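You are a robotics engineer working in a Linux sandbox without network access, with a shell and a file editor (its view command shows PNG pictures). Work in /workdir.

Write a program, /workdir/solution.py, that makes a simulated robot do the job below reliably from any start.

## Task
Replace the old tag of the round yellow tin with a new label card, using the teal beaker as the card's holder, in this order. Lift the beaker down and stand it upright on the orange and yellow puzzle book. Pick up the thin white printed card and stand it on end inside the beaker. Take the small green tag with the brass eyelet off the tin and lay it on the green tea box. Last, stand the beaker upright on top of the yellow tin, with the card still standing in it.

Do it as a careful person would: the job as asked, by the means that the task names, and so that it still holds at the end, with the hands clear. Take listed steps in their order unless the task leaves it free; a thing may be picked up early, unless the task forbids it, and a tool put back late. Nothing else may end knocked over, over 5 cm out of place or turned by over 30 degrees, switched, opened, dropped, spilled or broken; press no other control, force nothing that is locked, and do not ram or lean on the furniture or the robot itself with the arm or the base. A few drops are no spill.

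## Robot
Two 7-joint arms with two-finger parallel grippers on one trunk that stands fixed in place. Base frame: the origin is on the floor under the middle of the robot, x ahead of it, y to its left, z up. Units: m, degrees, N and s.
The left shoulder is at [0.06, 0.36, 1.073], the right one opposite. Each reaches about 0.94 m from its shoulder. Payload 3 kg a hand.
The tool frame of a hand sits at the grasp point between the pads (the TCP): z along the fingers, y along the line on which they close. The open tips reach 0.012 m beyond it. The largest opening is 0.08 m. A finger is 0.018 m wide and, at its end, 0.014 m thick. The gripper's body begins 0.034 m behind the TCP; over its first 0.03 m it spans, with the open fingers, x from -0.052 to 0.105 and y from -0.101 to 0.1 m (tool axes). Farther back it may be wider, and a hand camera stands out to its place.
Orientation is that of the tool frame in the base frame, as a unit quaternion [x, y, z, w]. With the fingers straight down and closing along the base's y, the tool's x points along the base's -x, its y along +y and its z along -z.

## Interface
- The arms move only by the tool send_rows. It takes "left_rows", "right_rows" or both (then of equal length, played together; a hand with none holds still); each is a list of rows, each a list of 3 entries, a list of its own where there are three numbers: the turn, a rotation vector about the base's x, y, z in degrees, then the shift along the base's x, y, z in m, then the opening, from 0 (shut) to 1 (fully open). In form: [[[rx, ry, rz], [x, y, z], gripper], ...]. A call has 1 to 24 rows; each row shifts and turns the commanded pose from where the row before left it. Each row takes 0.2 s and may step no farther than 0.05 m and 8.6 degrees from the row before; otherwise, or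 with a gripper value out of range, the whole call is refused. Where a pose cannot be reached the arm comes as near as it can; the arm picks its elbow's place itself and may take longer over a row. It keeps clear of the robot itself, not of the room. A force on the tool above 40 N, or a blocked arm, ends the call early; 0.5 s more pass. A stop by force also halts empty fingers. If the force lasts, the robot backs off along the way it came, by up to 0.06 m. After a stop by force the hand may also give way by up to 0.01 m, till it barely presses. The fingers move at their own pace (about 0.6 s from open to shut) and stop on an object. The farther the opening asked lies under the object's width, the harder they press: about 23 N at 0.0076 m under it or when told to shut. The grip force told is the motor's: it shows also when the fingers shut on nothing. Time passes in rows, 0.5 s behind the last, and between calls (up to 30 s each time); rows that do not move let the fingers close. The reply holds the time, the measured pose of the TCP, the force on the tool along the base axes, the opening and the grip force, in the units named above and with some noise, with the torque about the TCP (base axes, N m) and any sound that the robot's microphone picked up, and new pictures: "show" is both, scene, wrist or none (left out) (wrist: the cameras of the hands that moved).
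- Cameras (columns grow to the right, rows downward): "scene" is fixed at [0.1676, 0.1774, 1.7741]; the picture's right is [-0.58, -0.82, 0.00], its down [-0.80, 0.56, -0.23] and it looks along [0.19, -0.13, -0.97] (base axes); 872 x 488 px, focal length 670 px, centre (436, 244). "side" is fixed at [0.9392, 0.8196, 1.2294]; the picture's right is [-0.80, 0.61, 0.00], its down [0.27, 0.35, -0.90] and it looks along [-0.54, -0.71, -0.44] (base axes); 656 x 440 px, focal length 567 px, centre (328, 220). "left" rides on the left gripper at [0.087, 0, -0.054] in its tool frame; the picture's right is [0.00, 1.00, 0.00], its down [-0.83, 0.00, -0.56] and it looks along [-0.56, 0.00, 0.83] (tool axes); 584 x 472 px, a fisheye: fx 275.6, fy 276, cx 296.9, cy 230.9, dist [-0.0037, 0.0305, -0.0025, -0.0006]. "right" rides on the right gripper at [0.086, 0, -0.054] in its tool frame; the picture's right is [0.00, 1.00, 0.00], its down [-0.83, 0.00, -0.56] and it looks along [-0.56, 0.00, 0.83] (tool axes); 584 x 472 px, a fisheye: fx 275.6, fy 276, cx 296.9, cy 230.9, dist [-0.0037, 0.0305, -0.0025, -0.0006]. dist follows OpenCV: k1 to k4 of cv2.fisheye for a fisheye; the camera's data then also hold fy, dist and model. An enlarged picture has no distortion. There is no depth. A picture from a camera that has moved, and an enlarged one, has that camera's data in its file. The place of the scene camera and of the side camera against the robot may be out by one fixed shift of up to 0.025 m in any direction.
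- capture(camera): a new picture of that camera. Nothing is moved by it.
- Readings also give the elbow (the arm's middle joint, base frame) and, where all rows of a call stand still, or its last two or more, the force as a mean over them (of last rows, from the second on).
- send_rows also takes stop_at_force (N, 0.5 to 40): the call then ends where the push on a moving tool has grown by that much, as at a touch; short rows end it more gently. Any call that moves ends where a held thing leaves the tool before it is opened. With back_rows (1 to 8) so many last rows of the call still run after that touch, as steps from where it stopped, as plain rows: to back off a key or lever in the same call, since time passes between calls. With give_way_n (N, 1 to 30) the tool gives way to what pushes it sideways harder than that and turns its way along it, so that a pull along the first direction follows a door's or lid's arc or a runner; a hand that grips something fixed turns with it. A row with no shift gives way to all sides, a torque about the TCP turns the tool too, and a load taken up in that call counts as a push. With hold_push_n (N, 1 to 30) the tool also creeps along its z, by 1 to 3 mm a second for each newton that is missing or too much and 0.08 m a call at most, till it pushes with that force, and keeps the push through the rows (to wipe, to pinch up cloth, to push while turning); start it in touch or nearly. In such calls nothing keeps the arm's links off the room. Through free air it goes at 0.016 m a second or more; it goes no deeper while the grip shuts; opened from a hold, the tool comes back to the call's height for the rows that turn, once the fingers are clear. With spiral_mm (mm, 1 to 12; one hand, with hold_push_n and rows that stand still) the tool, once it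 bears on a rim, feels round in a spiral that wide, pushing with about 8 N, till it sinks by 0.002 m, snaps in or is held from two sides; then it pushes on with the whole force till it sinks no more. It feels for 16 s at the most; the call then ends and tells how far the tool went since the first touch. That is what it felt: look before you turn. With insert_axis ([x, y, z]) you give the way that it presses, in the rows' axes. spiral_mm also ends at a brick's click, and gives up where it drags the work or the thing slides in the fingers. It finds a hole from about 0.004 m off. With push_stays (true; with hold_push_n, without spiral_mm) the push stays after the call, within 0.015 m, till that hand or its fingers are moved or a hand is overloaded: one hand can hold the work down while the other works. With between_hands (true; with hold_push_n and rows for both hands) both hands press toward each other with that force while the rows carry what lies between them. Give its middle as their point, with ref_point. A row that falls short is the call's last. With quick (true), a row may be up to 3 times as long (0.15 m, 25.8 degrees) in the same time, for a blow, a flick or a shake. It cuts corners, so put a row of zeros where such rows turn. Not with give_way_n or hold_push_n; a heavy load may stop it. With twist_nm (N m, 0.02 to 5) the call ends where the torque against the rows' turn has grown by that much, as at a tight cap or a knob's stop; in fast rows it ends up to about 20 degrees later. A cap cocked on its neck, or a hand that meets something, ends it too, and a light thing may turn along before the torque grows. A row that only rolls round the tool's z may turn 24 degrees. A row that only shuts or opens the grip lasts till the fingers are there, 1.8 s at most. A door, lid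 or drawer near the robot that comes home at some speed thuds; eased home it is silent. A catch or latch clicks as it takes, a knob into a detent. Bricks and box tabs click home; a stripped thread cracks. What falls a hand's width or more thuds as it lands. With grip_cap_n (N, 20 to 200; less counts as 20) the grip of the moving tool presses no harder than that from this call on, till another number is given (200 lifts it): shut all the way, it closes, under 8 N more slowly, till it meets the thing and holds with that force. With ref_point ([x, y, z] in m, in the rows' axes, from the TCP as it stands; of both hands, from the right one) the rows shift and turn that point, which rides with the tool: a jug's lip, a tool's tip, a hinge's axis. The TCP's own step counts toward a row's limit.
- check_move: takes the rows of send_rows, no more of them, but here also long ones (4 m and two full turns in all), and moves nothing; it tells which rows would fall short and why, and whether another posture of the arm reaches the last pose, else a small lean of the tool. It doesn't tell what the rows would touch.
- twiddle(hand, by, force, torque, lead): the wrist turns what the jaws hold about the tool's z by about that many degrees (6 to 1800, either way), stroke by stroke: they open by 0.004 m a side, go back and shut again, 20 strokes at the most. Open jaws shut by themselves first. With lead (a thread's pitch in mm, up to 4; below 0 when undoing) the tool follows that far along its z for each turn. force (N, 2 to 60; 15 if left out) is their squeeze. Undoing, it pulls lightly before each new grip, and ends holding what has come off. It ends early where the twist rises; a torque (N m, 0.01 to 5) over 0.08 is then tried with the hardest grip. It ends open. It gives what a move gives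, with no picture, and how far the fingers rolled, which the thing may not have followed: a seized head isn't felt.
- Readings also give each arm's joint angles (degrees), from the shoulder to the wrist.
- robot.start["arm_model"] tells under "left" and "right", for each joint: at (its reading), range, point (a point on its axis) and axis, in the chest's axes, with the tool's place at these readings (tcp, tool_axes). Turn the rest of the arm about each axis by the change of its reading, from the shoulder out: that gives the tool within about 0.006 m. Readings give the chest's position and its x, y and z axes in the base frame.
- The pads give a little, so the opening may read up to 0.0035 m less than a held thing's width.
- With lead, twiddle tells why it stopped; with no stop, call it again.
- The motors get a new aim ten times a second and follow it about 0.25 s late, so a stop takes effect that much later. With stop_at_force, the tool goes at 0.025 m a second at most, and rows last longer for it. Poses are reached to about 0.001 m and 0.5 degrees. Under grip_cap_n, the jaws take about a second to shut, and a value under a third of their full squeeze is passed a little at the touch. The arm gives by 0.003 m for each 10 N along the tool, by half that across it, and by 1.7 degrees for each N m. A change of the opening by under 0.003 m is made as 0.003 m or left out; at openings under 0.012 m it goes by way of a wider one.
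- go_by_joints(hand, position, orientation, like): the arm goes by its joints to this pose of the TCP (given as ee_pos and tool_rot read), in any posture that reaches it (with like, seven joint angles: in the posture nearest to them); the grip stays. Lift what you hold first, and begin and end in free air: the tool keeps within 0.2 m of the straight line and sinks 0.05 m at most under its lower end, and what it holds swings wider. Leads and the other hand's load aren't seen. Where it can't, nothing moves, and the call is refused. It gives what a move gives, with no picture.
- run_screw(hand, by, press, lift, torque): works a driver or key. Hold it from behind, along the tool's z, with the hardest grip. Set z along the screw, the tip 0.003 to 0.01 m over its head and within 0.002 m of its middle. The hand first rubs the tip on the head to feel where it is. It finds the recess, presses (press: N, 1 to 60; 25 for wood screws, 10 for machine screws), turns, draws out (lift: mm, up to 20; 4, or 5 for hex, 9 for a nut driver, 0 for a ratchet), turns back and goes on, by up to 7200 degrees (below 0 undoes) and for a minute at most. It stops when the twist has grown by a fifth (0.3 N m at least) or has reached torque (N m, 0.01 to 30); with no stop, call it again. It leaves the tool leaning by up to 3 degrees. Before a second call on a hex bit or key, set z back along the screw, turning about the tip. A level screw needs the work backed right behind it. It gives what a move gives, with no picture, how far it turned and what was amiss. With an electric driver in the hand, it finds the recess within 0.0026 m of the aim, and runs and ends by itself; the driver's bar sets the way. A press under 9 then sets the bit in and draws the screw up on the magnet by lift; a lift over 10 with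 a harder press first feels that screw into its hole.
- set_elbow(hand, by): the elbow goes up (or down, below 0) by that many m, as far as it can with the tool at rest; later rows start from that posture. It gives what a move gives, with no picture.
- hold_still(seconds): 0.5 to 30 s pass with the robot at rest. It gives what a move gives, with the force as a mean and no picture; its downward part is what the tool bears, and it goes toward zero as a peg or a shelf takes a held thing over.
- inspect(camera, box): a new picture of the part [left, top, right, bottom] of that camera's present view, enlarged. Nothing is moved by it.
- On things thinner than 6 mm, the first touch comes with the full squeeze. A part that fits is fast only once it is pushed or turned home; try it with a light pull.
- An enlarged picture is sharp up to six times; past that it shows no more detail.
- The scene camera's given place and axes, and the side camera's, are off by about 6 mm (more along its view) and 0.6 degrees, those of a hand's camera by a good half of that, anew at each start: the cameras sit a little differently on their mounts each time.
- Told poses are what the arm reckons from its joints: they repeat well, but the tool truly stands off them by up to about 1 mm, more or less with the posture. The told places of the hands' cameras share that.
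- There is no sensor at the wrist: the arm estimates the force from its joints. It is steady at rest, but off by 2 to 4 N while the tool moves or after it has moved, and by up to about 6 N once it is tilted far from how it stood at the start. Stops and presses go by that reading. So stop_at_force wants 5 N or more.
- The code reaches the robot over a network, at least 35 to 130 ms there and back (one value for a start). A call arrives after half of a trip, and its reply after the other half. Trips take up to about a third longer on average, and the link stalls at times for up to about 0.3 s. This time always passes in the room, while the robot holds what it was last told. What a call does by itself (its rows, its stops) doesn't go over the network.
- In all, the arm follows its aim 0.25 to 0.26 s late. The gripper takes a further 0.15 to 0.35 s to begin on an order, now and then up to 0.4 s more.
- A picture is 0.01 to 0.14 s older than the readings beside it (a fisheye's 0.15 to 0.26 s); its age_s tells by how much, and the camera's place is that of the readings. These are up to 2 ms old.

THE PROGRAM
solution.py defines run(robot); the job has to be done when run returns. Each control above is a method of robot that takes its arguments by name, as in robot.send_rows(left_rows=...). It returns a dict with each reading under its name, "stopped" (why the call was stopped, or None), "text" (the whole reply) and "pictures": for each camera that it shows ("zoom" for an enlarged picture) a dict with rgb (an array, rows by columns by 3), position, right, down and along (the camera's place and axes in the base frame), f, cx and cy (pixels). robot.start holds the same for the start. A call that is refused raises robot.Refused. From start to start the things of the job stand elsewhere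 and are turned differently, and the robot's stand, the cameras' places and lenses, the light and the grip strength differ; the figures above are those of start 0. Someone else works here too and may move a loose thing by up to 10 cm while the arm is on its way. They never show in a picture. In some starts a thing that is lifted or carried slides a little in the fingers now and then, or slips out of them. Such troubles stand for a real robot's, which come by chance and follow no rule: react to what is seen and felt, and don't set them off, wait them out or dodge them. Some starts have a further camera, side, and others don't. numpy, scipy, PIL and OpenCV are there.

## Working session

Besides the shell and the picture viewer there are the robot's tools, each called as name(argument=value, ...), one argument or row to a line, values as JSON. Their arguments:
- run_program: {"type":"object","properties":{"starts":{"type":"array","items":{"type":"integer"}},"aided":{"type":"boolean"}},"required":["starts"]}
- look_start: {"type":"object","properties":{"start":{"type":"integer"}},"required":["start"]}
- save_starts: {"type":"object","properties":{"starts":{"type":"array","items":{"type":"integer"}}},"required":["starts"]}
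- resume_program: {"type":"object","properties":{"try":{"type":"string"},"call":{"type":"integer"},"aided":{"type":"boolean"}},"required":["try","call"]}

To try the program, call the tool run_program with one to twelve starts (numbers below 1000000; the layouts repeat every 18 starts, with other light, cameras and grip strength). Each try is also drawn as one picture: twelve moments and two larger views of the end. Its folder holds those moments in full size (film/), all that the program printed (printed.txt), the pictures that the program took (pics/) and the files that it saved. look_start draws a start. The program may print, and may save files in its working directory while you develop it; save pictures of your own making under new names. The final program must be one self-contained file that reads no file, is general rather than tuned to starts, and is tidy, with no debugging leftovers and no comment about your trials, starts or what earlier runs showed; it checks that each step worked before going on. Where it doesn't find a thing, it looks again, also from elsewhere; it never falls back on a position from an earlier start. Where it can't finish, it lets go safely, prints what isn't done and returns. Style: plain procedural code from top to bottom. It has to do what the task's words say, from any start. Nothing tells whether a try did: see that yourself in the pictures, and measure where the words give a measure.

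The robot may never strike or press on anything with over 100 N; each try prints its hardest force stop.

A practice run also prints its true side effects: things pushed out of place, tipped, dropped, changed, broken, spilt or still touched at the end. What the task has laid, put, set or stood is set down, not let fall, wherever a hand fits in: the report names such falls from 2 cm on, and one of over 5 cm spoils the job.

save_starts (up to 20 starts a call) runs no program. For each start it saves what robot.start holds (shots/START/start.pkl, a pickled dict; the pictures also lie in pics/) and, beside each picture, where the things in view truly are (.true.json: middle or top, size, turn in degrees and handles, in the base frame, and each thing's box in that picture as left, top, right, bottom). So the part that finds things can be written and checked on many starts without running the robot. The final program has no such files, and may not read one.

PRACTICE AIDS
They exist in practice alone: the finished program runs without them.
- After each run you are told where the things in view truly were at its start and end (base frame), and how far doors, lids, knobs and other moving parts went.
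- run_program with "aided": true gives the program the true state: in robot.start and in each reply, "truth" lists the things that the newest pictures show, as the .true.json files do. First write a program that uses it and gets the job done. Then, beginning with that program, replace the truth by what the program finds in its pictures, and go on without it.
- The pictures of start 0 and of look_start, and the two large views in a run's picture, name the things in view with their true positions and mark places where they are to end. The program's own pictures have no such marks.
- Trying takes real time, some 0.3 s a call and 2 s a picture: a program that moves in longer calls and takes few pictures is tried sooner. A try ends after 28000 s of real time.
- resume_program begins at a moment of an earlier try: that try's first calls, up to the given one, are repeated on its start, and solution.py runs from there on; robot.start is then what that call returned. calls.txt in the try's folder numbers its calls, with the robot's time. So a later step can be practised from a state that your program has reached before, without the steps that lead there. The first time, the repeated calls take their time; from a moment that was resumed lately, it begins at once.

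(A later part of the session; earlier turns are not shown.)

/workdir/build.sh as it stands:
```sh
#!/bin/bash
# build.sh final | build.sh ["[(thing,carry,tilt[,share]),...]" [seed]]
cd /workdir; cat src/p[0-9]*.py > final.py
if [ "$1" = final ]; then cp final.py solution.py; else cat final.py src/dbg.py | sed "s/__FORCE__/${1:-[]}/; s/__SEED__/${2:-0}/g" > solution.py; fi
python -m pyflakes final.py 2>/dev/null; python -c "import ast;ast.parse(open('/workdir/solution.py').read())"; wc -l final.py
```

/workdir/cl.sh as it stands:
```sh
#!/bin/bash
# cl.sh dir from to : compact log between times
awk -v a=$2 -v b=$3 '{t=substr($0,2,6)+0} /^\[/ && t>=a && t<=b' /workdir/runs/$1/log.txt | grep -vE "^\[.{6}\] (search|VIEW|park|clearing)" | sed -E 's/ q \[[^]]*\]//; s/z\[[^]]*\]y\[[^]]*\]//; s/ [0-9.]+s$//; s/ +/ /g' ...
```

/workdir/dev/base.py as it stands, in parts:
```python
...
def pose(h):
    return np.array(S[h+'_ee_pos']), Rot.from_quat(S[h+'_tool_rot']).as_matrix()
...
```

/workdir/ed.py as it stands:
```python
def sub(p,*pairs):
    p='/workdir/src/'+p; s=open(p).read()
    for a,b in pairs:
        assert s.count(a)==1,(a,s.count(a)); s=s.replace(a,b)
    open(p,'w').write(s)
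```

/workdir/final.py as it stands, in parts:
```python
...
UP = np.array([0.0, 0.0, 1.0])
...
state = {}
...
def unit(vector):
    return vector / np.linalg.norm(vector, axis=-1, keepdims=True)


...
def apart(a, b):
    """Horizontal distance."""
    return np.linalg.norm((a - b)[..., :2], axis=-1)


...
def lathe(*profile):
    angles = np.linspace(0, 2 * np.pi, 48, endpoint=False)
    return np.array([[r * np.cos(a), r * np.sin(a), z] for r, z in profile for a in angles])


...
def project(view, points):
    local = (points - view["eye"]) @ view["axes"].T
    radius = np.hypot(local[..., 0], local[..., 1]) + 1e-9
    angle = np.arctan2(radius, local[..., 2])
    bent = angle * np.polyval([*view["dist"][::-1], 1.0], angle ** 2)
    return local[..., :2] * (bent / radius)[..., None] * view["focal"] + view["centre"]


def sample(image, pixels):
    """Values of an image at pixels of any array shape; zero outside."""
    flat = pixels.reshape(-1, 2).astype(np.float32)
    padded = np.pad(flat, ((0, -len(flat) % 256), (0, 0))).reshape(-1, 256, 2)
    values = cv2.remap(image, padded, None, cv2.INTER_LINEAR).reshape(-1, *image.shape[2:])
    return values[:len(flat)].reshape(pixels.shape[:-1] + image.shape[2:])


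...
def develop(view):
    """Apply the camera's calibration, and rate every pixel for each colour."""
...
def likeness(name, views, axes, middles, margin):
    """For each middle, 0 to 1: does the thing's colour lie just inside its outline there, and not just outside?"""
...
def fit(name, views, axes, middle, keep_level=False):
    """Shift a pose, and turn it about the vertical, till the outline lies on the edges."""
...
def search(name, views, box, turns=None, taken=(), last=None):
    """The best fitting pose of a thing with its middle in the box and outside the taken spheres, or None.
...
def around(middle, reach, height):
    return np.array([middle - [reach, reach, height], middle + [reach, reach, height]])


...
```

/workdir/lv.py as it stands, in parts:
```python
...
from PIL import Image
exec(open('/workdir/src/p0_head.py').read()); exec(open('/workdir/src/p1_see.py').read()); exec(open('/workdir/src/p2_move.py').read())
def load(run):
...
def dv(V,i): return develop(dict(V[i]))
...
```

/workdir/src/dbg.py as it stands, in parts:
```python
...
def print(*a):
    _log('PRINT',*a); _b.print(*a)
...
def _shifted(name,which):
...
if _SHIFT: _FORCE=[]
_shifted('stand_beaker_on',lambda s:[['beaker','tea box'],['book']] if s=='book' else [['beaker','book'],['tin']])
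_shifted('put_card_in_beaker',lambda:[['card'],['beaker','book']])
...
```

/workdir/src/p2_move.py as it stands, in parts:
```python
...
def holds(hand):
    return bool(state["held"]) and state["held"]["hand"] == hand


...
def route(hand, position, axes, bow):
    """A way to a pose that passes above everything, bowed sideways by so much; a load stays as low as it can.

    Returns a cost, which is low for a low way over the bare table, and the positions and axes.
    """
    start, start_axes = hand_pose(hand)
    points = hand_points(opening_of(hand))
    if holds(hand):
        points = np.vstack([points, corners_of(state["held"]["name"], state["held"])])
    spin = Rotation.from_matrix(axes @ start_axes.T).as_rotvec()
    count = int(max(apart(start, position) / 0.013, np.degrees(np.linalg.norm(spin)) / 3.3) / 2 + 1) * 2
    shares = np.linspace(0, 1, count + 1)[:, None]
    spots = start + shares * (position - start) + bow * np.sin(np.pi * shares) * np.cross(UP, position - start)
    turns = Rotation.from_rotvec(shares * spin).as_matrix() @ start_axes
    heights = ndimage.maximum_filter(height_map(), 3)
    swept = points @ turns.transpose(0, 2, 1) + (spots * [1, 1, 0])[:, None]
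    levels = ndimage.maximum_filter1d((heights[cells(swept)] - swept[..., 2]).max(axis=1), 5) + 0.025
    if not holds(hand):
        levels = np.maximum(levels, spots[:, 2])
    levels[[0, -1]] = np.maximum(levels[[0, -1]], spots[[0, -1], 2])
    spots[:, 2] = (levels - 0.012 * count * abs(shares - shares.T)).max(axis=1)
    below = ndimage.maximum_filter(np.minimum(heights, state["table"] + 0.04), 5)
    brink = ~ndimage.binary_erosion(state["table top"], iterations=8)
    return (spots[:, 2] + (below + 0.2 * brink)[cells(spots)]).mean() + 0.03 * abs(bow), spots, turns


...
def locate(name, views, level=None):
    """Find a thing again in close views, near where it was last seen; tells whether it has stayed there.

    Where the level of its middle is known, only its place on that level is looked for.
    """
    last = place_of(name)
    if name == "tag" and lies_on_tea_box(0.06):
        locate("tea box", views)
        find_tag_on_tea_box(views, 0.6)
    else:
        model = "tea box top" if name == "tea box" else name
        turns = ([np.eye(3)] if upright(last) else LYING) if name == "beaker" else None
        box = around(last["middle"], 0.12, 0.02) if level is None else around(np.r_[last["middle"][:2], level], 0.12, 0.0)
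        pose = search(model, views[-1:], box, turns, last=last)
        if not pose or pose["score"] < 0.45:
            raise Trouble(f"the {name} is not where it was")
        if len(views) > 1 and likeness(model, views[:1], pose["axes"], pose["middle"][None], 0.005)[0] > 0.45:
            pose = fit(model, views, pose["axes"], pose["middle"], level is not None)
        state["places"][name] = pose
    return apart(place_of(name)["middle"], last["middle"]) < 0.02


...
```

View /workdir/v/a.png

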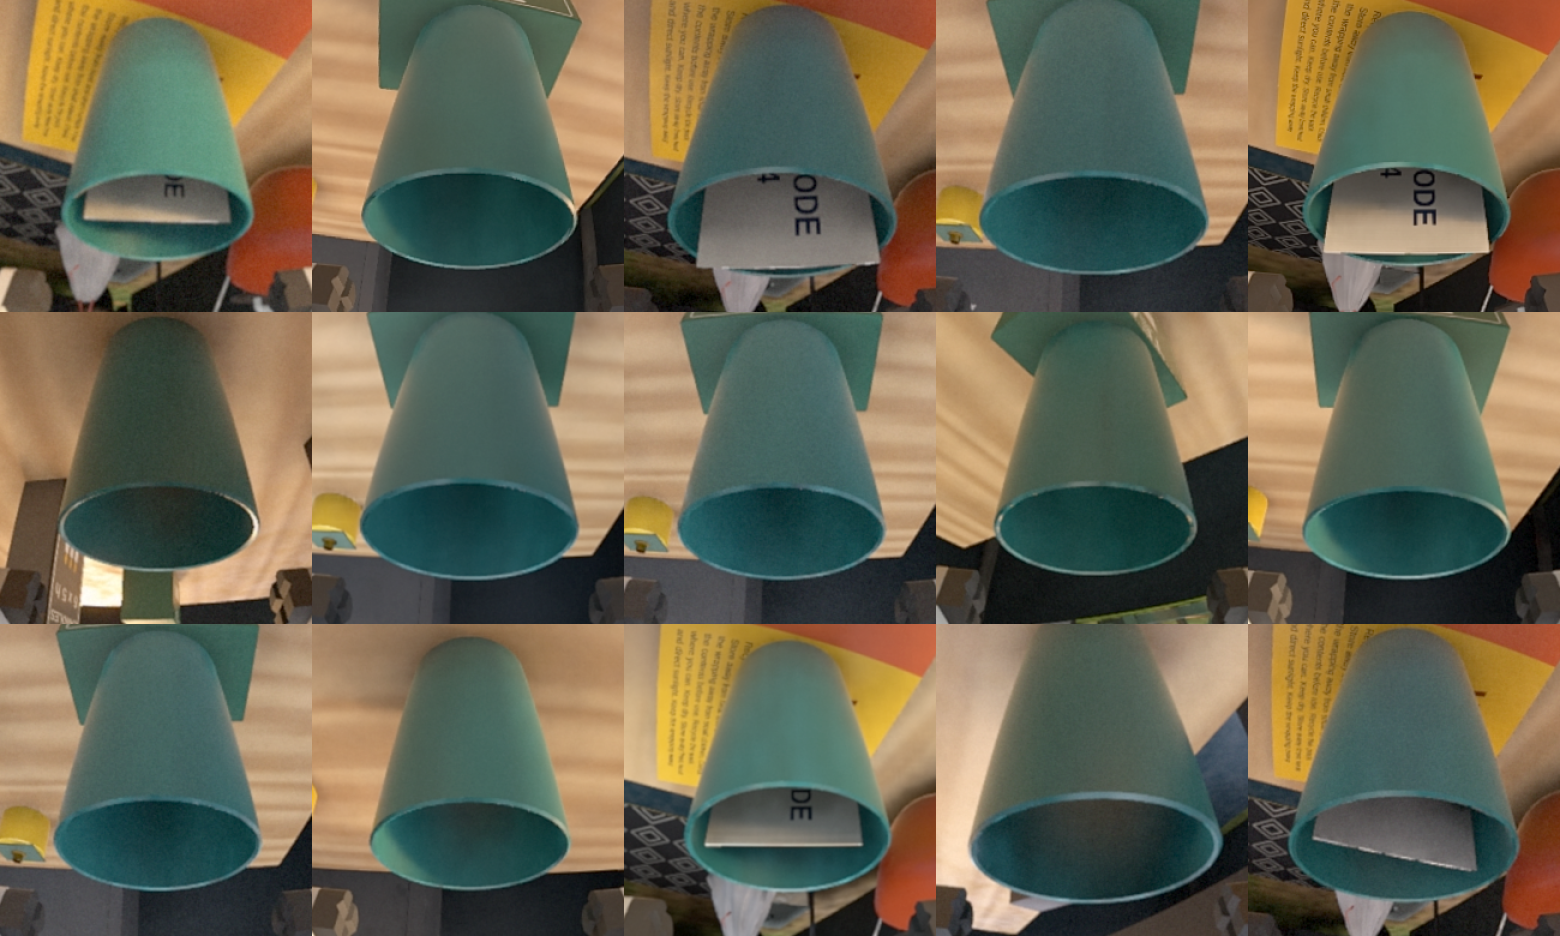

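```bash
cd /workdir; cat > t43.py <<'E'
from lv import *
import collections
B=pickle.load(open('beak.pkl','rb'))
def rim_fit(views,middle,keep_level=False,r=0.0338,g=0.0022):
    ring=lathe((r,0.05)); outward=unit(ring*[1,1,0])
    for step in (0.0015,0.0004):
        tries=middle+np.mgrid[-6:7,-6:7,-4:5].reshape(3,-1).T*step*[1,1,not keep_level]
        scores=0
        for view in views:
            light=np.log(cv2.GaussianBlur(view['linear'][...,2],(0,0),0.8)+0.004)
            p=project(view,tries[:,None]+ring)
            n=unit(project(view,middle+ring+1e-4*np.cross(outward,UP))-project(view,middle+ring))[:,::-1]*[1,-1]
            n*=np.sign(((project(view,middle+ring)-project(view,middle+0.05*UP))*n).sum())
            gap=max(2.5,g*view['focal'][0]/np.linalg.norm(middle+0.05*UP-view['eye']))
            line,inn,out=(sample(light,p+s*gap*n) for s in (0,-1,1))
            gr=[sample(view['colours']['green'],p+s*gap*n) for s in (-1,1)]
            scores=scores+(np.tanh((line-inn)/0.4)*gr[0]+np.where(gr[1]>0.5,np.tanh((line-out)/0.4),0)+gr[0]*(1-gr[1])).mean(axis=1)
        middle=tries[scores.argmax()]
    return middle,scores.max()/len(views)
R=collections.defaultdict(list); rng=np.random.default_rng(0)
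for o in B[::1]:
    state['cameras']=o['cams']; v=develop(dict(o['view'])); T=v['truth']; m=np.array(T['beaker']['centre'])
    last={'axes':np.eye(3),'middle':m+rng.normal(0,0.002,3)}
    lev=m[2]+o['table']-0.63
    fixed=abs(m[2]-0.688)<0.003 or abs(m[2]-0.73)<0.003
    box=around(last['middle'],0.12,0.02) if not fixed else around(np.r_[last['middle'][:2],lev],0.12,0)
    p=search('beaker',[v],box,[np.eye(3)],last=last)
    key=(round(m[2],2),'near' if v['tcp'][2]-m[2]<0.12 else 'far')
    e=[p['middle']-m]
    e.append(rim_fit([v],p['middle'],fixed)[0]-m)
    p2=search('beaker',[v],around(np.r_[last['middle'][:2],lev],0.12,0),[np.eye(3)],last=last); e.append(p2['middle']-m)
    e.append(rim_fit([v],p2['middle'],True)[0]-m)
    R[key].append(e)
    if max(apart(x,0*x) for x in e)>0.004: print(o['run'],o['i'],key,v['hand'],[np.round(x*1000,1).tolist() for x in e])
for k,e in sorted(R.items()):
    e=np.array(e)*1000; l=np.linalg.norm(e[...,:2],axis=2)
    print(k,len(e),'mean',l.mean(0).round(1),'max',l.max(0).round(1),'z',e[...,2].mean(0).round(1),abs(e[...,2]).max(0).round(1))
E
time python t43.py
```

```text
017_start8 8 (np.float64(0.76), 'near') right [[0.1, -0.6, 1.3], [0.1, -0.2, -0.2], [2.8, 3.2, -0.2], [0.2, 0.2, -0.2]]
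020_start8 7 (np.float64(0.76), 'far') right [[4.6, 4.3, -7.5], [0.1, -0.6, -0.7], [0.5, 0.1, -1.0], [0.1, -0.3, -1.0]]
020_start8 8 (np.float64(0.76), 'near') right [[2.0, 2.0, 0.2], [0.1, -0.3, 0.6], [4.2, 3.7, -1.0], [1.6, 1.5, -1.0]]
022_start9 8 (np.float64(0.76), 'near') left [[-1.1, 0.6, 1.4], [-2.6, 0.6, 1.8], [4.4, 0.6, -0.5], [-0.1, 0.2, -0.5]]
022_start9 48 (np.float64(0.76), 'near') left [[1.7, -0.2, -4.0], [-4.0, 5.9, 2.8], [-0.4, 0.0, -0.5], [2.6, 1.5, -0.5]]
025_start1 7 (np.float64(0.76), 'far') left [[-6.7, 1.1, 5.5], [-1.8, 0.7, 0.9], [-0.5, 0.7, -1.0], [-0.9, 0.7, -1.0]]
025_start1 8 (np.float64(0.76), 'near') left [[-0.7, 0.6, 0.6], [-2.6, 0.2, 1.0], [4.1, -0.2, -1.0], [0.0, 0.9, -1.0]]
025_start13 25 (np.float64(0.68), 'far') right [[-2.6, 6.3, -6.7], [0.4, 0.3, 0.1], [0.3, -0.0, 0.3], [0.3, -0.0, 0.3]]
026_start15 8 (np.float64(0.76), 'near') left [[-0.4, 1.0, 2.2], [0.7, 1.4, 1.1], [5.5, 2.8, -0.2], [2.5, 1.3, -0.2]]
026_start6 13 (np.float64(0.69), 'far') right [[-4.0, -2.4, 2.0], [-2.5, -0.5, 2.0], [-4.0, -2.4, 2.0], [-2.5, -0.5, 2.0]]
026_start6 15 (np.float64(0.69), 'far') right [[-3.9, -2.2, 2.0], [-2.8, -0.7, 2.0], [-3.9, -2.2, 2.0], [-2.8, -0.7, 2.0]]
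028_start0 7 (np.float64(0.76), 'far') left [[-6.5, -0.5, 6.5], [-1.6, 0.6, 2.0], [-0.7, -0.1, 0.3], [-1.1, 0.3, 0.3]]
028_start9 8 (np.float64(0.76), 'near') left [[-1.3, 0.5, 1.4], [-1.8, 0.9, 1.1], [4.5, 0.4, -0.7], [0.4, 0.8, -0.7]]
030_start6 8 (np.float64(0.76), 'near') left [[-1.0, 0.0, 1.0], [0.1, 1.1, 0.3], [-1.1, -0.0, 2.5], [-4.5, -1.5, 2.5]]
030_start6 29 (np.float64(0.69), 'near') left [[-0.0, 4.0, 2.5], [-1.2, 3.2, 2.5], [-0.0, 4.0, 2.5], [-1.2, 3.2, 2.5]]
030_start6 52 (np.float64(0.68), 'near') left [[-2.1, 0.9, 1.5], [-0.6, 2.0, 0.8], [-2.9, 0.7, 2.5], [-4.0, 1.1, 2.5]]
031_start10 29 (np.float64(0.69), 'near') left [[64.7, -64.4, 1.3], [58.3, -71.0, 1.3], [64.7, -64.4, 1.3], [58.3, -71.0, 1.3]]
032_start60 7 (np.float64(0.76), 'far') left [[-5.1, 0.5, 6.5], [-0.6, 1.3, 1.6], [1.2, 0.5, -0.5], [0.4, 0.9, -0.5]]
032_start60 8 (np.float64(0.76), 'near') left [[-0.4, 0.7, 1.5], [-1.5, 1.9, 1.5], [4.0, -0.6, -0.5], [1.0, 1.3, -0.5]]
032_start61 8 (np.float64(0.76), 'near') left [[1.0, 1.3, 0.6], [-0.2, 1.7, -0.1], [0.1, 1.0, -4.5], [10.3, 4.8, -4.5]]
032_start61 10 (np.float64(0.69), 'far') left [[3.5, -3.9, -4.5], [2.4, -1.6, -4.5], [3.5, -3.9, -4.5], [2.4, -1.6, -4.5]]
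032_start61 21 (np.float64(0.69), 'near') left [[2.3, -0.8, -4.5], [9.8, -11.0, -4.5], [2.3, -0.8, -4.5], [9.8, -11.0, -4.5]]
032_start64 7 (np.float64(0.76), 'far') left [[-6.2, 1.3, 6.3], [-0.9, 1.3, 1.7], [-1.2, 1.0, 1.1], [-0.8, 1.4, 1.1]]
033_start1 16 (np.float64(0.76), 'near') left [[-1.2, 0.3, 0.8], [-0.9, 0.7, -0.3], [5.1, 0.0, -1.3], [0.6, 0.4, -1.3]]
033_start5 8 (np.float64(0.76), 'far') left [[-4.4, -0.2, 4.1], [-1.0, 0.2, 1.4], [0.1, -0.1, -0.6], [-0.3, -0.1, -0.6]]
033_start5 45 (np.float64(0.69), 'near') left [[0.9, -4.4, -0.6], [-0.6, 0.5, -0.6], [0.9, -4.4, -0.6], [-0.6, 0.5, -0.6]]
(np.float64(0.68), 'far') 13 mean [2.1 1.6 1.7 1.5] max [6.8 2.8 3.6 3.3] z [0.7 1.3 0.9 0.9] [6.7 2.7 2.5 2.5]
(np.float64(0.68), 'near') 13 mean [1.4 1.6 1.6 2.1] max [2.3 2.7 3.  4.2] z [1.1 0.6 0.9 0.9] [2.4 2.  2.5 2.5]
(np.float64(0.69), 'far') 234 mean [1.3 1.5 1.3 1.5] max [5.3 3.3 5.3 3.3] z [0.5 0.5 0.5 0.5] [4.5 4.5 4.5 4.5]
(np.float64(0.69), 'near') 46 mean [3.7 4.3 3.7 4.3] max [91.3 91.9 91.3 91.9] z [0.7 0.7 0.7 0.7] [4.5 4.5 4.5 4.5]
(np.float64(0.73), 'far') 33 mean [1.4 1.4 1.4 1.4] max [3.2 3.1 3.2 3.1] z [0.4 0.4 0.4 0.4] [4.5 4.5 4.5 4.5]
(np.float64(0.73), 'near') 1 mean [0.9 1.5 0.9 1.5] max [0.9 1.5 0.9 1.5] z [-0.2 -0.2 -0.2 -0.2] [0.2 0.2 0.2 0.2]
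(np.float64(0.75), 'far') 1 mean [1.2 1.5 0.9 1.1] max [1.2 1.5 0.9 1.1] z [0.9 1.7 0.1 0.1] [0.9 1.7 0.1 0.1]
(np.float64(0.76), 'far') 57 mean [1.3 1.5 1.4 1.2] max [6.7 2.7 3.9 2.7] z [-0.   1.5  0.5  0.5] [7.5 3.9 4.5 4.5]
(np.float64(0.76), 'near') 58 mean [1.1 1.4 2.  1.8] max [ 3.4  7.1  6.1 11.3] z [1.  0.5 0.4 0.4] [4.  2.8 4.5 4.5]
real	1m33.967s
user	1m29.564s
sys	0m1.472s
```

```bash
cd /workdir; sed -n 38,52p runs/033_start2/log.txt | cut -c1-100,400-700; cat > t44.py <<'E'
from lv import *
V=load('033_start2'); far,near=dv(V,8),dv(V,9); m=np.array([0.48,0.345,0.755])
last={'axes':np.eye(3),'middle':np.array([0.4804,0.3436,0.7543])}
p=search('beaker',[near],around(last['middle'],0.12,0.02),[np.eye(3)],last=last); print((p['middle']-m)*1000,p['score'])
for vs in ([near],[far,near]):
    q=fit('beaker',vs,last['axes'],last['middle']); print((q['middle']-m)*1000,q['score'])
    q=fit('beaker',vs,p['axes'],p['middle']); print((q['middle']-m)*1000,q['score'])
print(likeness('beaker',[near],np.eye(3),m[None],0.002))
E
python t44.py
```

```text
[  68.6] VIEW 8 right
[  68.6] search beaker . . . {'last': {'axes': array([[ 9.99997925e-01, -2.03677874e-03, -2.58878235
       [ 2.03677756e-03,  9.99997925e-01, -4.55237396e-05],
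       [ 2.59804915e-05,  4.54709174e-05,  9.99999999e-01]]), 'middle': array([0.47990237, 0.3443316
[  68.6] locate beaker . None  -> True [0.4804 0.3436 0.7543] yaw -0.4 lean 0.0 s 0.74 TRUE err [ 0.
[  70.0] move right [0.4804 0.3436 0.8323] z[ 0.18  0.29 -0.94]y[-0.86  0.51  0.  ]  -> False at [0.
[  71.2] VIEW 9 right
[  71.2] search beaker . . . {'last': {'axes': array([[ 9.99978040e-01,  6.62706215e-03, -5.01914342
       [-6.62705806e-03,  9.99978038e-01,  8.11393511e-05],
       [ 5.07280474e-05, -8.08049477e-05,  9.99999995e-01]]), 'middle': array([0.48039248, 0.3435888
[  71.2] locate beaker . None  -> True [0.4753 0.3396 0.7583] yaw -0.4 lean 0.0 s 0.61 TRUE err [-4.
[  72.2] move right [0.4753 0.3396 0.8363] z[ 0.17  0.29 -0.94]y[-0.86  0.51  0.  ]  -> False at [0.
[  75.3] move right [0.4753 0.3396 0.7913] z[ 0.17  0.29 -0.94]y[-0.86  0.51  0.  ] {'step': 0.004, 
[  77.0] set_grip right 0  -> 0.068  3.1s
[  77.0] take_hold right beaker  -> None  0.0s
[-4.80801976 -5.58895246  3.33906498] 0.60819966
[-4.67971473 -5.4650548   3.24388604] 0.60505766
[-4.77560702 -5.55778722  3.30599157] 0.60634637
[-0.38208453 -2.41156336  1.00921037] 0.7394541
[-4.65410415 -5.37684002  3.2552334 ] 0.60869455
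[0.72194135]
```

```bash
cd /workdir; cat > t45.py <<'E'
from lv import *
import collections
B=pickle.load(open('beak.pkl','rb'))
R=collections.defaultdict(list); rng=np.random.default_rng(0)
for a,o in zip(B,B[1:]):
    if a['run']!=o['run'] or a['i']+1!=o['i']: continue
    state['cameras']=o['cams']; T=o['view']['truth']; m=np.array(T['beaker']['centre'])
    if o['view']['tcp'][2]-m[2]>0.12: continue
    far,near=develop(dict(a['view'])),develop(dict(o['view']))
    lev=m[2]+o['table']-0.63
    fixed=abs(m[2]-0.688)<0.003 or abs(m[2]-0.73)<0.003
    last={'axes':np.eye(3),'middle':m+rng.normal(0,0.003,3)}
    bx=lambda l: around(l['middle'],0.12,0.02) if not fixed else around(np.r_[l['middle'][:2],lev],0.12,0)
    last=search('beaker',[far],bx(last),[np.eye(3)],last=last)
    p=search('beaker',[near],bx(last),[np.eye(3)],last=last)
    q=[fit('beaker',[far,near],x['axes'],x['middle'],fixed) for x in (p,last)]
    e=[last['middle']-m,p['middle']-m,q[0]['middle']-m,q[1]['middle']-m,max(q,key=lambda x:x['score'])['middle']-m]
    key=round(m[2],2); R[key].append(e)
    if max(apart(x,0*x) for x in e[2:])>0.003: print(o['run'],o['i'],key,near['hand'],[np.round(x*1000,1).tolist() for x in e],[round(float(x['score']),2) for x in q])
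for k,e in sorted(R.items()):
    e=np.array(e)*1000; l=np.linalg.norm(e[...,:2],axis=2)
    print(k,len(e),'mean',l.mean(0).round(1),'max',l.max(0).round(1),'z',e[...,2].mean(0).round(1),abs(e[...,2]).max(0).round(1))
E
time python t45.py
```

```text
022_start9 48 0.76 left [[-2.2, 0.7, 3.1], [-3.1, 0.5, 3.9], [-4.0, 0.7, 5.6], [-4.2, 0.8, 5.8], [-4.2, 0.8, 5.8]] [0.44, 0.46]
026_start6 30 0.68 left [[-1.7, 2.9, 3.0], [-1.0, 2.2, 1.8], [-1.4, 2.6, 2.2], [-1.4, 2.7, 2.3], [-1.4, 2.7, 2.3]] [0.96, 0.96]
030_start6 100 0.69 left [[1.3, 2.9, 2.5], [0.8, 2.3, 2.5], [1.4, 2.8, 2.5], [1.5, 2.8, 2.5], [1.5, 2.8, 2.5]] [0.82, 0.82]
032_start60 21 0.69 left [[2.9, -2.1, -0.5], [2.3, -0.6, -0.5], [2.8, -1.2, -0.5], [2.8, -1.3, -0.5], [2.8, -1.2, -0.5]] [0.78, 0.78]
032_start62 21 0.69 left [[0.2, 3.3, 0.6], [0.6, 2.6, 0.6], [0.4, 3.1, 0.6], [0.4, 3.0, 0.6], [0.4, 3.1, 0.6]] [0.64, 0.64]
033_start2 9 0.76 right [[0.3, -1.5, -0.6], [-4.9, -5.6, 3.4], [-4.7, -5.4, 3.3], [-0.3, -2.3, 0.9], [-0.3, -2.3, 0.9]] [0.61, 0.74]
0.68 13 mean [2.3 1.5 1.7 1.6 1.7] max [8.8 2.6 3.  3.  3. ] z [0.4 1.1 1.2 1.2 1.2] [9.1 2.4 2.6 2.6 2.6]
0.69 46 mean [1.6 1.7 1.5 1.5 1.5] max [3.8 4.  3.2 3.2 3.2] z [0.7 0.7 0.7 0.7 0.7] [4.5 4.5 4.5 4.5 4.5]
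0.73 1 mean [0.6 1.1 1.  0.9 0.9] max [0.6 1.1 1.  0.9 0.9] z [-0.2 -0.2 -0.2 -0.2 -0.2] [0.2 0.2 0.2 0.2 0.2]
0.76 58 mean [1.4 1.2 1.5 1.4 1.4] max [7.4 7.4 7.1 4.2 4.2] z [0.4 1.1 1.4 1.3 1.3] [7.3 3.9 5.6 5.8 5.8]
real	0m29.808s
user	0m28.306s
sys	0m0.542s
```

```bash
cd /workdir; cat > t46.py <<'E'
import pickle,glob,numpy as np,collections
C=collections.Counter()
for f in sorted(glob.glob('runs/0[123]*_start*/views.pkl')):
    run=f.split('/')[1]
    if run[:3]<'012': continue
    V=pickle.load(open(f,'rb'))
    for i,v in enumerate(V):
        if 'rgb' not in v or 'truth' not in v: continue
        t=v['truth'].get('beaker')
        if not t: continue
        d=(np.array(t['centre'])-v['tcp'])
        if np.linalg.norm(d)<0.066:
            C[t.get('tilt',0)]+=1
            if t.get('tilt',0)>3 or not -0.041<d[2]<-0.029: print(run,i,t.get('tilt'),np.round(d*1000,1))
print(sorted(C.items()))
E
python t46.py
```

```text
016_start4 18 1 [  2.3  -5.8 -42.9]
016_start4 28 1 [  3.   -6.1 -42. ]
016_start4 38 1 [  2.   -5.9 -41.9]
016_start4 48 1 [  2.2  -7.  -42.3]
016_start4 58 1 [  2.4  -6.6 -42.2]
016_start4 68 1 [  2.7  -6.1 -41.8]
016_start4 78 1 [  1.9  -7.1 -42.3]
016_start4 88 1 [  3.   -6.8 -42.2]
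022_start9 17 87 [ 35.5 -32.3 -45.3]
022_start9 48 2 [  8.1  -3.9 -60.1]
025_start1 30 87 [ 19.5  21.6 -47. ]
033_start2 10 35 [ 28.7  -0.3 -20.3]
033_start2 11 35 [ 28.5   5.3 -20.1]
033_start2 12 35 [ 28.4   4.6 -19.8]
033_start2 13 35 [ 28.9   5.  -19.5]
033_start2 22 180 [-15.7   4.  -58.8]
033_start2 25 180 [  2.6  -6.4 -34.5]
033_start3 10 1 [ -1.   -1.5 -46. ]
033_start3 11 1 [ -1.4  -1.3 -45.4]
[(0, 83), (1, 17), (2, 1), (35, 4), (87, 2), (180, 2)]
```

```bash
cd /workdir; python - <<'E'
from ed import sub
sub('p2_move.py',("""            pose = fit(model, views, pose["axes"], pose["middle"], level is not None)
""","""            pose = max((fit(model, views, guess["axes"], guess["middle"], level is not None) for guess in (pose, last)),
                       key=lambda fitted: fitted["score"])
"""),
("""    if not holds(hand):
        levels = np.maximum(levels, spots[:, 2])
""","""    near_goal = apart(spots, position) < 0.17  # what stands at the goal may have been moved meanwhile
    levels = np.maximum(levels, near_goal * (position[2] - 0.02) if holds(hand) else spots[:, 2])
"""))
E
python - <<'E'
s=open('/workdir/src/dbg.py').read()
a=s.index("_shifted('stand_beaker_on'")
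s=s[:a]+"""_shifted('stand_beaker_on',lambda s:[['book']] if s=='book' else [['beaker'],['tin']])
_shifted('put_card_in_beaker',lambda:[['card'],['beaker']])
_shifted('lay_tag_on_tea_box',lambda:[['tag'],['tea box']])
"""
open('/workdir/src/dbg.py','w').write(s)
E
./build.sh "'shift'" 1; ./cl.sh 033_start3 169 196;  ./cl.sh 033_start5 40 400 | grep -B7 -A3 PRINT | grep -v check
```

```text
1389 final.py
[ 169.8] FORCED shift ['tag', 'tin'] [-0.067 0.035 0. ]
[ 169.8] FORCED shift ['tea box'] [ 0.011 -0.09 0. ]
[ 169.8] check right hand would fall short: row 1, 2 (row 1: the arm is stretched; short by 0.019 m and 1.0 degrees; another posture of the arm reache
[ 169.8] first_reachable . tag -> plan left cost 1.46 z [ 0. 0. -1.] y [0.51 0.86 0. ] 
[ 171.8] set_grip left 0.032 -> 0.032 
[ 176.0] travel left [0.6753 0.1855 0.828 ] -> None at [0.6764 0.1852 0.8278] F [-0.2, 0.6, 3.1] o 0.032
[ 177.2] locate tag . -> False [0.744 0.1517 0.6813] yaw 90.5 lean 0.0 s 0.99 TRUE err [-1. 0.7 -0.4]
[ 177.2] first_reachable . tag -> plan left cost 0.39 z [ 0. 0. -1.] y [0.03 1. 0. ] 
[ 178.7] set_grip left 0.032 -> 0.032 
[ 180.3] travel left [0.744 0.1517 0.8265] -> None at [0.7432 0.1511 0.8267] F [-1.2, 1.2, 0.9] o 0.032
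[ 181.5] locate tag . -> True [0.7433 0.1519 0.6835] yaw 89.9 lean 0.0 s 0.99 TRUE err [-1.7 0.9 1.8]
[ 183.0] move left [0.7433 0.1519 0.7335] -> False at [0.7433 0.1523 0.7337] F [-1.2, -0.4, 1.1] o 0.032
[ 184.3] locate tag . -> True [0.7434 0.1518 0.6824] yaw 89.9 lean 0.0 s 0.99 TRUE err [-1.6 0.8 0.7]
[ 185.6] move left [0.7434 0.1518 0.7116] -> False at [0.7433 0.1516 0.7113] F [-1.8, 0.7, 0.4] o 0.032
[ 187.6] move left [0.7434 0.1518 0.6976] {'step': 0.002, 'feel': 6} -> False at [0.7436 0.1521 0.6971] F [-1.6, 0.6, -0.2] o 0.032
[ 188.8] set_grip left 0 -> 0.0126 
[ 188.8] take_hold left tag -> None 
[ 189.7] move left [0.7435 0.152 0.7217] -> False at [0.7425 0.1524 0.7208] F [-1.9, 0.5, -0.6] o 0.0126
[ 193.2] move left [0.4877 0.1828 0.7739] -> False at [0.4884 0.182 0.7742] F [-0.6, -2.0, 0.8] o 0.0126
[ 193.2] travel left [0.4877 0.1828 0.7739] -> None at [0.4884 0.182 0.7742] F [-0.6, -2.0, 0.8] o 0.0126
[ 194.4] PRINT Trouble: the tea box is not where it was
[ 195.4] move left [0.4883 0.1825 0.8017] -> False at [0.4877 0.1828 0.801 ] F [-1.5, 1.3, -1.2] o 0.0126
[ 63.2] locate beaker . None -> True [0.5289 0.395 0.7558] yaw -4.3 lean 0.0 s 0.70 TRUE err [-1.1 -0. 0.8]
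[ 64.1] move left [0.5289 0.395 0.8338] -> False at [0.5292 0.3948 0.8332] F [-1.5, -0.6, -0.8] o 0.08
[ 67.0] move left [0.5289 0.395 0.7888] {'step': 0.004, 'feel': 8} -> False at [0.5294 0.3951 0.7896] F [-1.6, 1.6, 1.5] o 0.08
[ 68.7] set_grip left 0 -> 0.0687 
[ 68.7] take_hold left beaker -> None 
[ 69.5] move left [0.5292 0.3951 0.8122] -> False at [0.5286 0.3959 0.8126] F [0.0, -0.1, -1.5] o 0.0687
[ 69.5] STOP call 26 stopped in row 22 (left hand): the held thing left the tool; the commanded pose is now the measured one
[ 74.6] PRINT Trouble: the beaker is no longer in the fingers
[ 75.7] set_grip left 0.0306 -> 0.031 
[ 98.2] survey 1 -> None table 0.6294 book [ 0.424 -0.2743 0.6339] yaw -82.0 lean 0.0 s 0.81 | tin [0.7955 0.2008 0.6544] yaw -2.7 lean 0.0 s 0.65 | t
[ 98.2] first_reachable . beaker -> plan left cost 0.15 (0, 20) 0 
--
[ 180.6] move right [0.5798 0.1301 0.7607] {'step': 0.008} -> False at [0.5802 0.1296 0.7606] F [-1.7, -1.7, 2.5] o 0.0197
[ 181.7] set_grip right 0 -> 0.0006 
[ 181.7] take_hold right card -> None 
[ 182.9] move right [0.5801 0.1299 0.7809] {'step': 0.01} -> False at [0.5798 0.1294 0.7805] F [-1.2, -0.2, 0.8] o 0.0006
[ 183.7] move right [0.5798 0.1294 0.801 ] -> False at [0.5799 0.1295 0.8005] F [-2.0, -0.5, 0.5] o 0.0006
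[ 187.4] travel right [0.5798 0.1586 0.8902] -> None at [0.5799 0.1579 0.8904] F [-1.8, 1.2, 0.6] o 0.0006
[ 191.6] travel right [ 0.3378 -0.2396 0.8384] -> None at [ 0.3384 -0.2393 0.8395] F [-0.7, 2.5, 0.1] o 0.0006
[ 192.7] PRINT Trouble: the beaker is not where it was
[ 197.7] move right [0.5801 0.1299 0.7909] -> False at [0.5801 0.13 0.7909] F [-1.4, 0.6, 2.3] o 0.0006
[ 197.7] travel right [0.5801 0.1299 0.7909] -> None at [0.5801 0.13 0.7909] F [-1.4, 0.6, 2.3] o 0.0006
[ 198.7] move right [0.5801 0.1299 0.7679] {'step': 0.012} -> False at [0.5806 0.1287 0.7677] F [-0.3, -0.7, 4.3] o 0.0006
```

run_program(
  starts=[0,2,4,7,8,9],
  aided=true,
)

```text
start 0: the program ran to its end; ended at 293 s after 135 calls; force stops 0; side effects: none; picture: runs/034_start0/film.png
truly, at the start (base frame, m): picnic beaker middle [0.48, 0.445, 0.755], turned -90.0 degrees; puzzle book middle [0.373, -0.224, 0.634], turned -82.0 degrees; code card middle [0.53, 0.225, 0.76], turned -90.0 degrees; tarp tab with an open eyelet middle [0.745, 0.251, 0.687], turned -90.0 degrees; tea box middle [0.48, 0.445, 0.667], turned -90.0 degrees; mint tin middle [0.745, 0.251, 0.655], turned -90.0 degrees; fan rotor middle [0.821, -0.219, 0.996], turned to 0.0 degrees (shut 0.0, open 360.0); cordless fan middle [0.822, -0.214, 0.867], turned -98.0 degrees; speaker key middle [0.762, 0.034, 0.716], slid to -0.0 (shut 0.0, open 0.003)
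truly, at the end (base frame, m): picnic beaker middle [0.745, 0.251, 0.73], turned -111.0 degrees; puzzle book middle [0.373, -0.224, 0.634], turned -82.0 degrees; code card middle [0.748, 0.252, 0.742], turned 27.0 degrees; tarp tab with an open eyelet middle [0.482, 0.445, 0.712], turned -90.0 degrees; tea box middle [0.48, 0.445, 0.667], turned -90.0 degrees; mint tin middle [0.745, 0.251, 0.655], turned -90.0 degrees
truly, parts that move: fan rotor turns from 0 (shut) to 360 (open) degrees: 0 at the start, 0 to 0 on the way, 0 at the end; speaker key slides from 0 (shut) to 3 (open) mm: -0 at the start, -0 to -0 on the way, -0 at the end; fan speed key slides from 0 (shut) to 3 (open) mm: -0 at the start, -0 to -0 on the way, -0 at the end
Trouble: no hand can get at the card

start 2: the program ran to its end; ended at 304 s after 143 calls; force stops 0; side effects: none; picture: runs/034_start2/film.png
truly, at the start (base frame, m): picnic beaker middle [0.48, 0.345, 0.755], turned -90.0 degrees; puzzle book middle [0.373, -0.324, 0.634], turned -82.0 degrees; code card middle [0.53, 0.125, 0.76], turned -90.0 degrees; tarp tab with an open eyelet middle [0.745, 0.151, 0.687], turned -90.0 degrees; tea box middle [0.48, 0.345, 0.667], turned -90.0 degrees; mint tin middle [0.745, 0.151, 0.655], turned -90.0 degrees; fan rotor middle [0.821, -0.319, 0.996], turned to 0.0 degrees (shut 0.0, open 360.0); cordless fan middle [0.822, -0.314, 0.867], turned -98.0 degrees; speaker key middle [0.762, -0.066, 0.716], slid to -0.0 (shut 0.0, open 0.003); candles box middle [0.53, 0.125, 0.695], turned -90.0 degrees
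truly, at the end (base frame, m): picnic beaker middle [0.745, 0.15, 0.73], turned -95.0 degrees; puzzle book middle [0.373, -0.324, 0.634], turned -82.0 degrees; code card middle [0.745, 0.15, 0.747], turned -88.0 degrees; tarp tab with an open eyelet middle [0.482, 0.346, 0.712], turned -90.0 degrees; tea box middle [0.48, 0.345, 0.667], turned -90.0 degrees; mint tin middle [0.745, 0.15, 0.655], turned -90.0 degrees
truly, parts that move: fan rotor turns from 0 (shut) to 360 (open) degrees: 0 at the start, 0 to 0 on the way, 0 at the end; speaker key slides from 0 (shut) to 3 (open) mm: -0 at the start, -0 to -0 on the way, -0 at the end; fan speed key slides from 0 (shut) to 3 (open) mm: -0 at the start, -0 to -0 on the way, -0 at the end

start 4: the program ran to its end; ended at 286 s after 143 calls; force stops 0; side effects: none; picture: runs/034_start4/film.png
truly, at the start (base frame, m): picnic beaker middle [0.48, 0.345, 0.755], turned -90.0 degrees; puzzle book middle [0.373, -0.324, 0.634], turned -82.0 degrees; code card middle [0.53, 0.125, 0.76], turned -90.0 degrees; tarp tab with an open eyelet middle [0.745, 0.151, 0.687], turned -90.0 degrees; tea box middle [0.48, 0.345, 0.667], turned -90.0 degrees; mint tin middle [0.745, 0.151, 0.655], turned -90.0 degrees; candles box middle [0.53, 0.125, 0.695], turned -90.0 degrees; fan rotor middle [0.821, -0.319, 0.996], turned to 0.0 degrees (shut 0.0, open 360.0)
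truly, at the end (base frame, m): picnic beaker middle [0.746, 0.151, 0.73], turned -105.0 degrees; puzzle book middle [0.373, -0.324, 0.634], turned -82.0 degrees; code card middle [0.746, 0.153, 0.735], turned 90.0 degrees; tarp tab with an open eyelet middle [0.481, 0.346, 0.712], turned -90.0 degrees; tea box middle [0.48, 0.345, 0.667], turned -90.0 degrees; mint tin middle [0.745, 0.151, 0.655], turned -90.0 degrees
truly, parts that move: fan rotor turns from 0 (shut) to 360 (open) degrees: 0 at the start, 0 to 0 on the way, 0 at the end; fan speed key slides from 0 (shut) to 3 (open) mm: -0 at the start, -0 to -0 on the way, -0 at the end; speaker key slides from 0 (shut) to 3 (open) mm: -0 at the start, -0 to -0 on the way, -0 at the end
Trouble: no hand can get at the card

start 7: the program ran to its end; ended at 376 s after 229 calls; force stops 0; side effects: none; picture: runs/034_start7/film.png
truly, at the start (base frame, m): picnic beaker middle [0.48, 0.295, 0.755], turned -90.0 degrees; puzzle book middle [0.373, -0.374, 0.634], turned -82.0 degrees; code card middle [0.53, 0.075, 0.76], turned -90.0 degrees; tarp tab with an open eyelet middle [0.745, 0.101, 0.687], turned -90.0 degrees; tea box middle [0.48, 0.295, 0.667], turned -90.0 degrees; mint tin middle [0.745, 0.101, 0.655], turned -90.0 degrees; fan rotor middle [0.821, -0.369, 0.996], turned to 0.0 degrees (shut 0.0, open 360.0); cordless fan middle [0.822, -0.364, 0.867], turned -98.0 degrees; speaker key middle [0.762, -0.116, 0.716], slid to -0.0 (shut 0.0, open 0.003); portable speaker middle [0.762, -0.116, 0.672], turned -98.0 degrees
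truly, at the end (base frame, m): picnic beaker middle [0.746, 0.1, 0.73], turned -104.0 degrees; puzzle book middle [0.373, -0.374, 0.634], turned -82.0 degrees; code card middle [0.747, 0.101, 0.735], turned 45.0 degrees; tarp tab with an open eyelet middle [0.481, 0.294, 0.712], turned -96.0 degrees; tea box middle [0.48, 0.295, 0.667], turned -90.0 degrees; mint tin middle [0.745, 0.1, 0.655], turned -90.0 degrees
truly, parts that move: fan rotor turns from 0 (shut) to 360 (open) degrees: 0 at the start, 0 to 0 on the way, 0 at the end; speaker key slides from 0 (shut) to 3 (open) mm: -0 at the start, -0 to -0 on the way, -0 at the end; fan speed key slides from 0 (shut) to 3 (open) mm: -0 at the start, -0 to -0 on the way, -0 at the end
Trouble: no hand can get at the tag
Trouble: the beaker is not where it was

start 8: the program ran to its end; ended at 394 s after 187 calls; force stops 0; side effects: none; picture: runs/034_start8/film.png
truly, at the start (base frame, m): picnic beaker middle [0.53, 0.295, 0.755], turned -90.0 degrees; puzzle book middle [0.423, -0.374, 0.634], turned -82.0 degrees; code card middle [0.58, 0.075, 0.76], turned -90.0 degrees; tarp tab with an open eyelet middle [0.795, 0.101, 0.687], turned -90.0 degrees; tea box middle [0.53, 0.295, 0.667], turned -90.0 degrees; mint tin middle [0.795, 0.101, 0.655], turned -90.0 degrees; fan rotor middle [0.871, -0.369, 0.996], turned to 0.0 degrees (shut 0.0, open 360.0); cordless fan middle [0.872, -0.363, 0.867], turned -98.0 degrees; speaker key middle [0.812, -0.115, 0.716], slid to -0.0 (shut 0.0, open 0.003); snack packet middle [0.506, -0.205, 0.64], turned -65.0 degrees; candles box middle [0.58, 0.075, 0.695], turned -90.0 degrees; leather handbag middle [0.662, -0.392, 0.717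], turned -140.0 degrees; portable speaker middle [0.812, -0.115, 0.672], turned -98.0 degrees
truly, at the end (base frame, m): picnic beaker middle [0.795, 0.101, 0.73], turned -102.0 degrees; puzzle book middle [0.423, -0.374, 0.634], turned -82.0 degrees; code card middle [0.795, 0.102, 0.746], turned 132.0 degrees; tarp tab with an open eyelet middle [0.532, 0.299, 0.712], turned -90.0 degrees; tea box middle [0.53, 0.295, 0.667], turned -90.0 degrees; mint tin middle [0.795, 0.101, 0.655], turned -90.0 degrees
truly, parts that move: fan rotor turns from 0 (shut) to 360 (open) degrees: 0 at the start, 0 to 0 on the way, 0 at the end; speaker key slides from 0 (shut) to 3 (open) mm: -0 at the start, -0 to -0 on the way, -0 at the end; fan speed key slides from 0 (shut) to 3 (open) mm: -0 at the start, -0 to -0 on the way, -0 at the end
Trouble: the book is not where it was
Trouble: the right hand cannot reach [ 0.422 -0.372  0.725]

start 9: the program ran to its end; ended at 302 s after 146 calls; force stops 0; side effects: none; picture: runs/034_start9/film.png
truly, at the start (base frame, m): picnic beaker middle [0.53, 0.395, 0.755], turned -90.0 degrees; puzzle book middle [0.423, -0.274, 0.634], turned -82.0 degrees; code card middle [0.58, 0.175, 0.76], turned -90.0 degrees; tarp tab with an open eyelet middle [0.795, 0.201, 0.687], turned -90.0 degrees; tea box middle [0.53, 0.395, 0.667], turned -90.0 degrees; mint tin middle [0.795, 0.201, 0.655], turned -90.0 degrees; fan rotor middle [0.871, -0.269, 0.996], turned to 0.0 degrees (shut 0.0, open 360.0); cordless fan middle [0.872, -0.263, 0.867], turned -98.0 degrees; speaker key middle [0.812, -0.015, 0.716], slid to -0.0 (shut 0.0, open 0.003); portable speaker middle [0.812, -0.015, 0.672], turned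 -98.0 degrees; candles box middle [0.58, 0.175, 0.695], turned -90.0 degrees; snack packet middle [0.506, -0.105, 0.64], turned -65.0 degrees
truly, at the end (base frame, m): picnic beaker middle [0.795, 0.202, 0.73], turned -114.0 degrees; puzzle book middle [0.423, -0.274, 0.634], turned -82.0 degrees; code card middle [0.794, 0.202, 0.742], turned -59.0 degrees; tarp tab with an open eyelet middle [0.531, 0.396, 0.712], turned -90.0 degrees; tea box middle [0.53, 0.395, 0.667], turned -90.0 degrees; mint tin middle [0.795, 0.201, 0.655], turned -90.0 degrees
truly, parts that move: fan rotor turns from 0 (shut) to 360 (open) degrees: 0 at the start, 0 to 0 on the way, 0 at the end; speaker key slides from 0 (shut) to 3 (open) mm: -0 at the start, -0 to -0 on the way, -0 at the end; fan speed key slides from 0 (shut) to 3 (open) mm: -0 at the start, -0 to -0 on the way, -0 at the end
Trouble: the beaker is not where it was
```

```bash
cd /workdir; grep -nE "STOP call (15[0-9]|22[0-9])" runs/031_start10/log.txt | cut -c1-80; cat > solution.py <<'E'
import numpy as np
def run(robot):
    r=robot.start
    def show(tag,r): print(tag,r['left_ee_pos'],r['left_wrist_force'],r['stopped'] and r['stopped'][:60])
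    show('start',r)
    Z=[[0,0,0],[0,0,0],0]
    r=robot.send_rows(left_rows=[Z]*4); show('rest',r)
    r=robot.send_rows(left_rows=[Z]*6,hold_push_n=8); show('push',r)
    for k in range(5):
        r=robot.send_rows(left_rows=[[[0,0,0],[0,0.004,0],0]]*4); show('slide',r)
    r=robot.send_rows(left_rows=[[[0,0,0],[0,0,0.03],0]]*3); show('up',r)
E
```

```text
256:[ 388.6] STOP call 157 stopped in row 19 (right hand): touch 
258:[ 398.4] STOP call 159 stopped in row 6 (right hand): the force on the tool 
346:[ 539.1] STOP call 225 stopped in row 18 (left hand): touch l
348:[ 544.1] STOP call 226 stopped in row 13 (left hand): the force on the tool 
```

resume_program(
  try="031_start10",
  call=225,
  aided=true,
)

```text
start 10: the program ran to its end; ended at 556 s after 8 calls; force stops 4, the hardest at 40 N; side effects: none; picture: runs/035_start10/film.png
truly, at the start (base frame, m): picnic beaker middle [0.48, 0.345, 0.755], turned -90.0 degrees; puzzle book middle [0.373, -0.324, 0.634], turned -82.0 degrees; code card middle [0.53, 0.125, 0.76], turned -90.0 degrees; tarp tab with an open eyelet middle [0.745, 0.151, 0.687], turned -90.0 degrees; tea box middle [0.48, 0.345, 0.667], turned -90.0 degrees; mint tin middle [0.745, 0.151, 0.655], turned -90.0 degrees; candles box middle [0.53, 0.125, 0.695], turned -90.0 degrees; card box middle [0.294, 0.043, 0.662], turned -115.0 degrees; snack packet middle [0.456, -0.155, 0.64], turned -65.0 degrees
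truly, at the end (base frame, m): picnic beaker middle [0.651, 0.36, 0.68], turned -88.0 degrees; puzzle book middle [0.372, -0.323, 0.634], turned -82.0 degrees; code card middle [0.318, 0.366, 0.63], turned 106.0 degrees; tarp tab with an open eyelet middle [0.745, 0.151, 0.687], turned -90.0 degrees; tea box middle [0.48, 0.345, 0.667], turned -90.0 degrees; mint tin middle [0.745, 0.151, 0.655], turned -90.0 degrees; candles box middle [0.53, 0.125, 0.695], turned -90.0 degrees; card box middle [0.294, 0.043, 0.662], turned -115.0 degrees; low bamboo table middle [0.58, 0.045, 0.316], turned -90.0 degrees
truly, parts that move: fan rotor turns from 0 (shut) to 360 (open) degrees: 0 at the start, 0 to 0 on the way, 0 at the end; fan speed key slides from 0 (shut) to 3 (open) mm: -0 at the start, -0 to -0 on the way, -0 at the end; speaker key slides from 0 (shut) to 3 (open) mm: -0 at the start, -0 to -0 on the way, -0 at the end
start [0.3185, 0.292, 0.6432] [1.2, 0.3, -0.8] stopped in row 18 (left hand): the force on the tool changed
rest [0.3185, 0.292, 0.6433] [1.3, 0.3, -0.7] None
push [0.3186, 0.292, 0.6431] [-0.3, 0.6, 7.6] None
slide [0.3187, 0.3056, 0.6432] [0.0, -4.2, 10.0] None
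slide [0.3184, 0.3218, 0.6431] [0.9, -3.9, 12.0] None
slide [0.3188, 0.338, 0.6434] [-2.1, -4.8, 11.4] None
slide [0.3184, 0.3546, 0.6433] [-1.0, -4.8, 11.9] None
slide [0.3183, 0.3703, 0.6433] [-1.2, -3.7, 10.1] None
up [0.3175, 0.3716, 0.7294] [0.5, 0.3, -0.8] None
```

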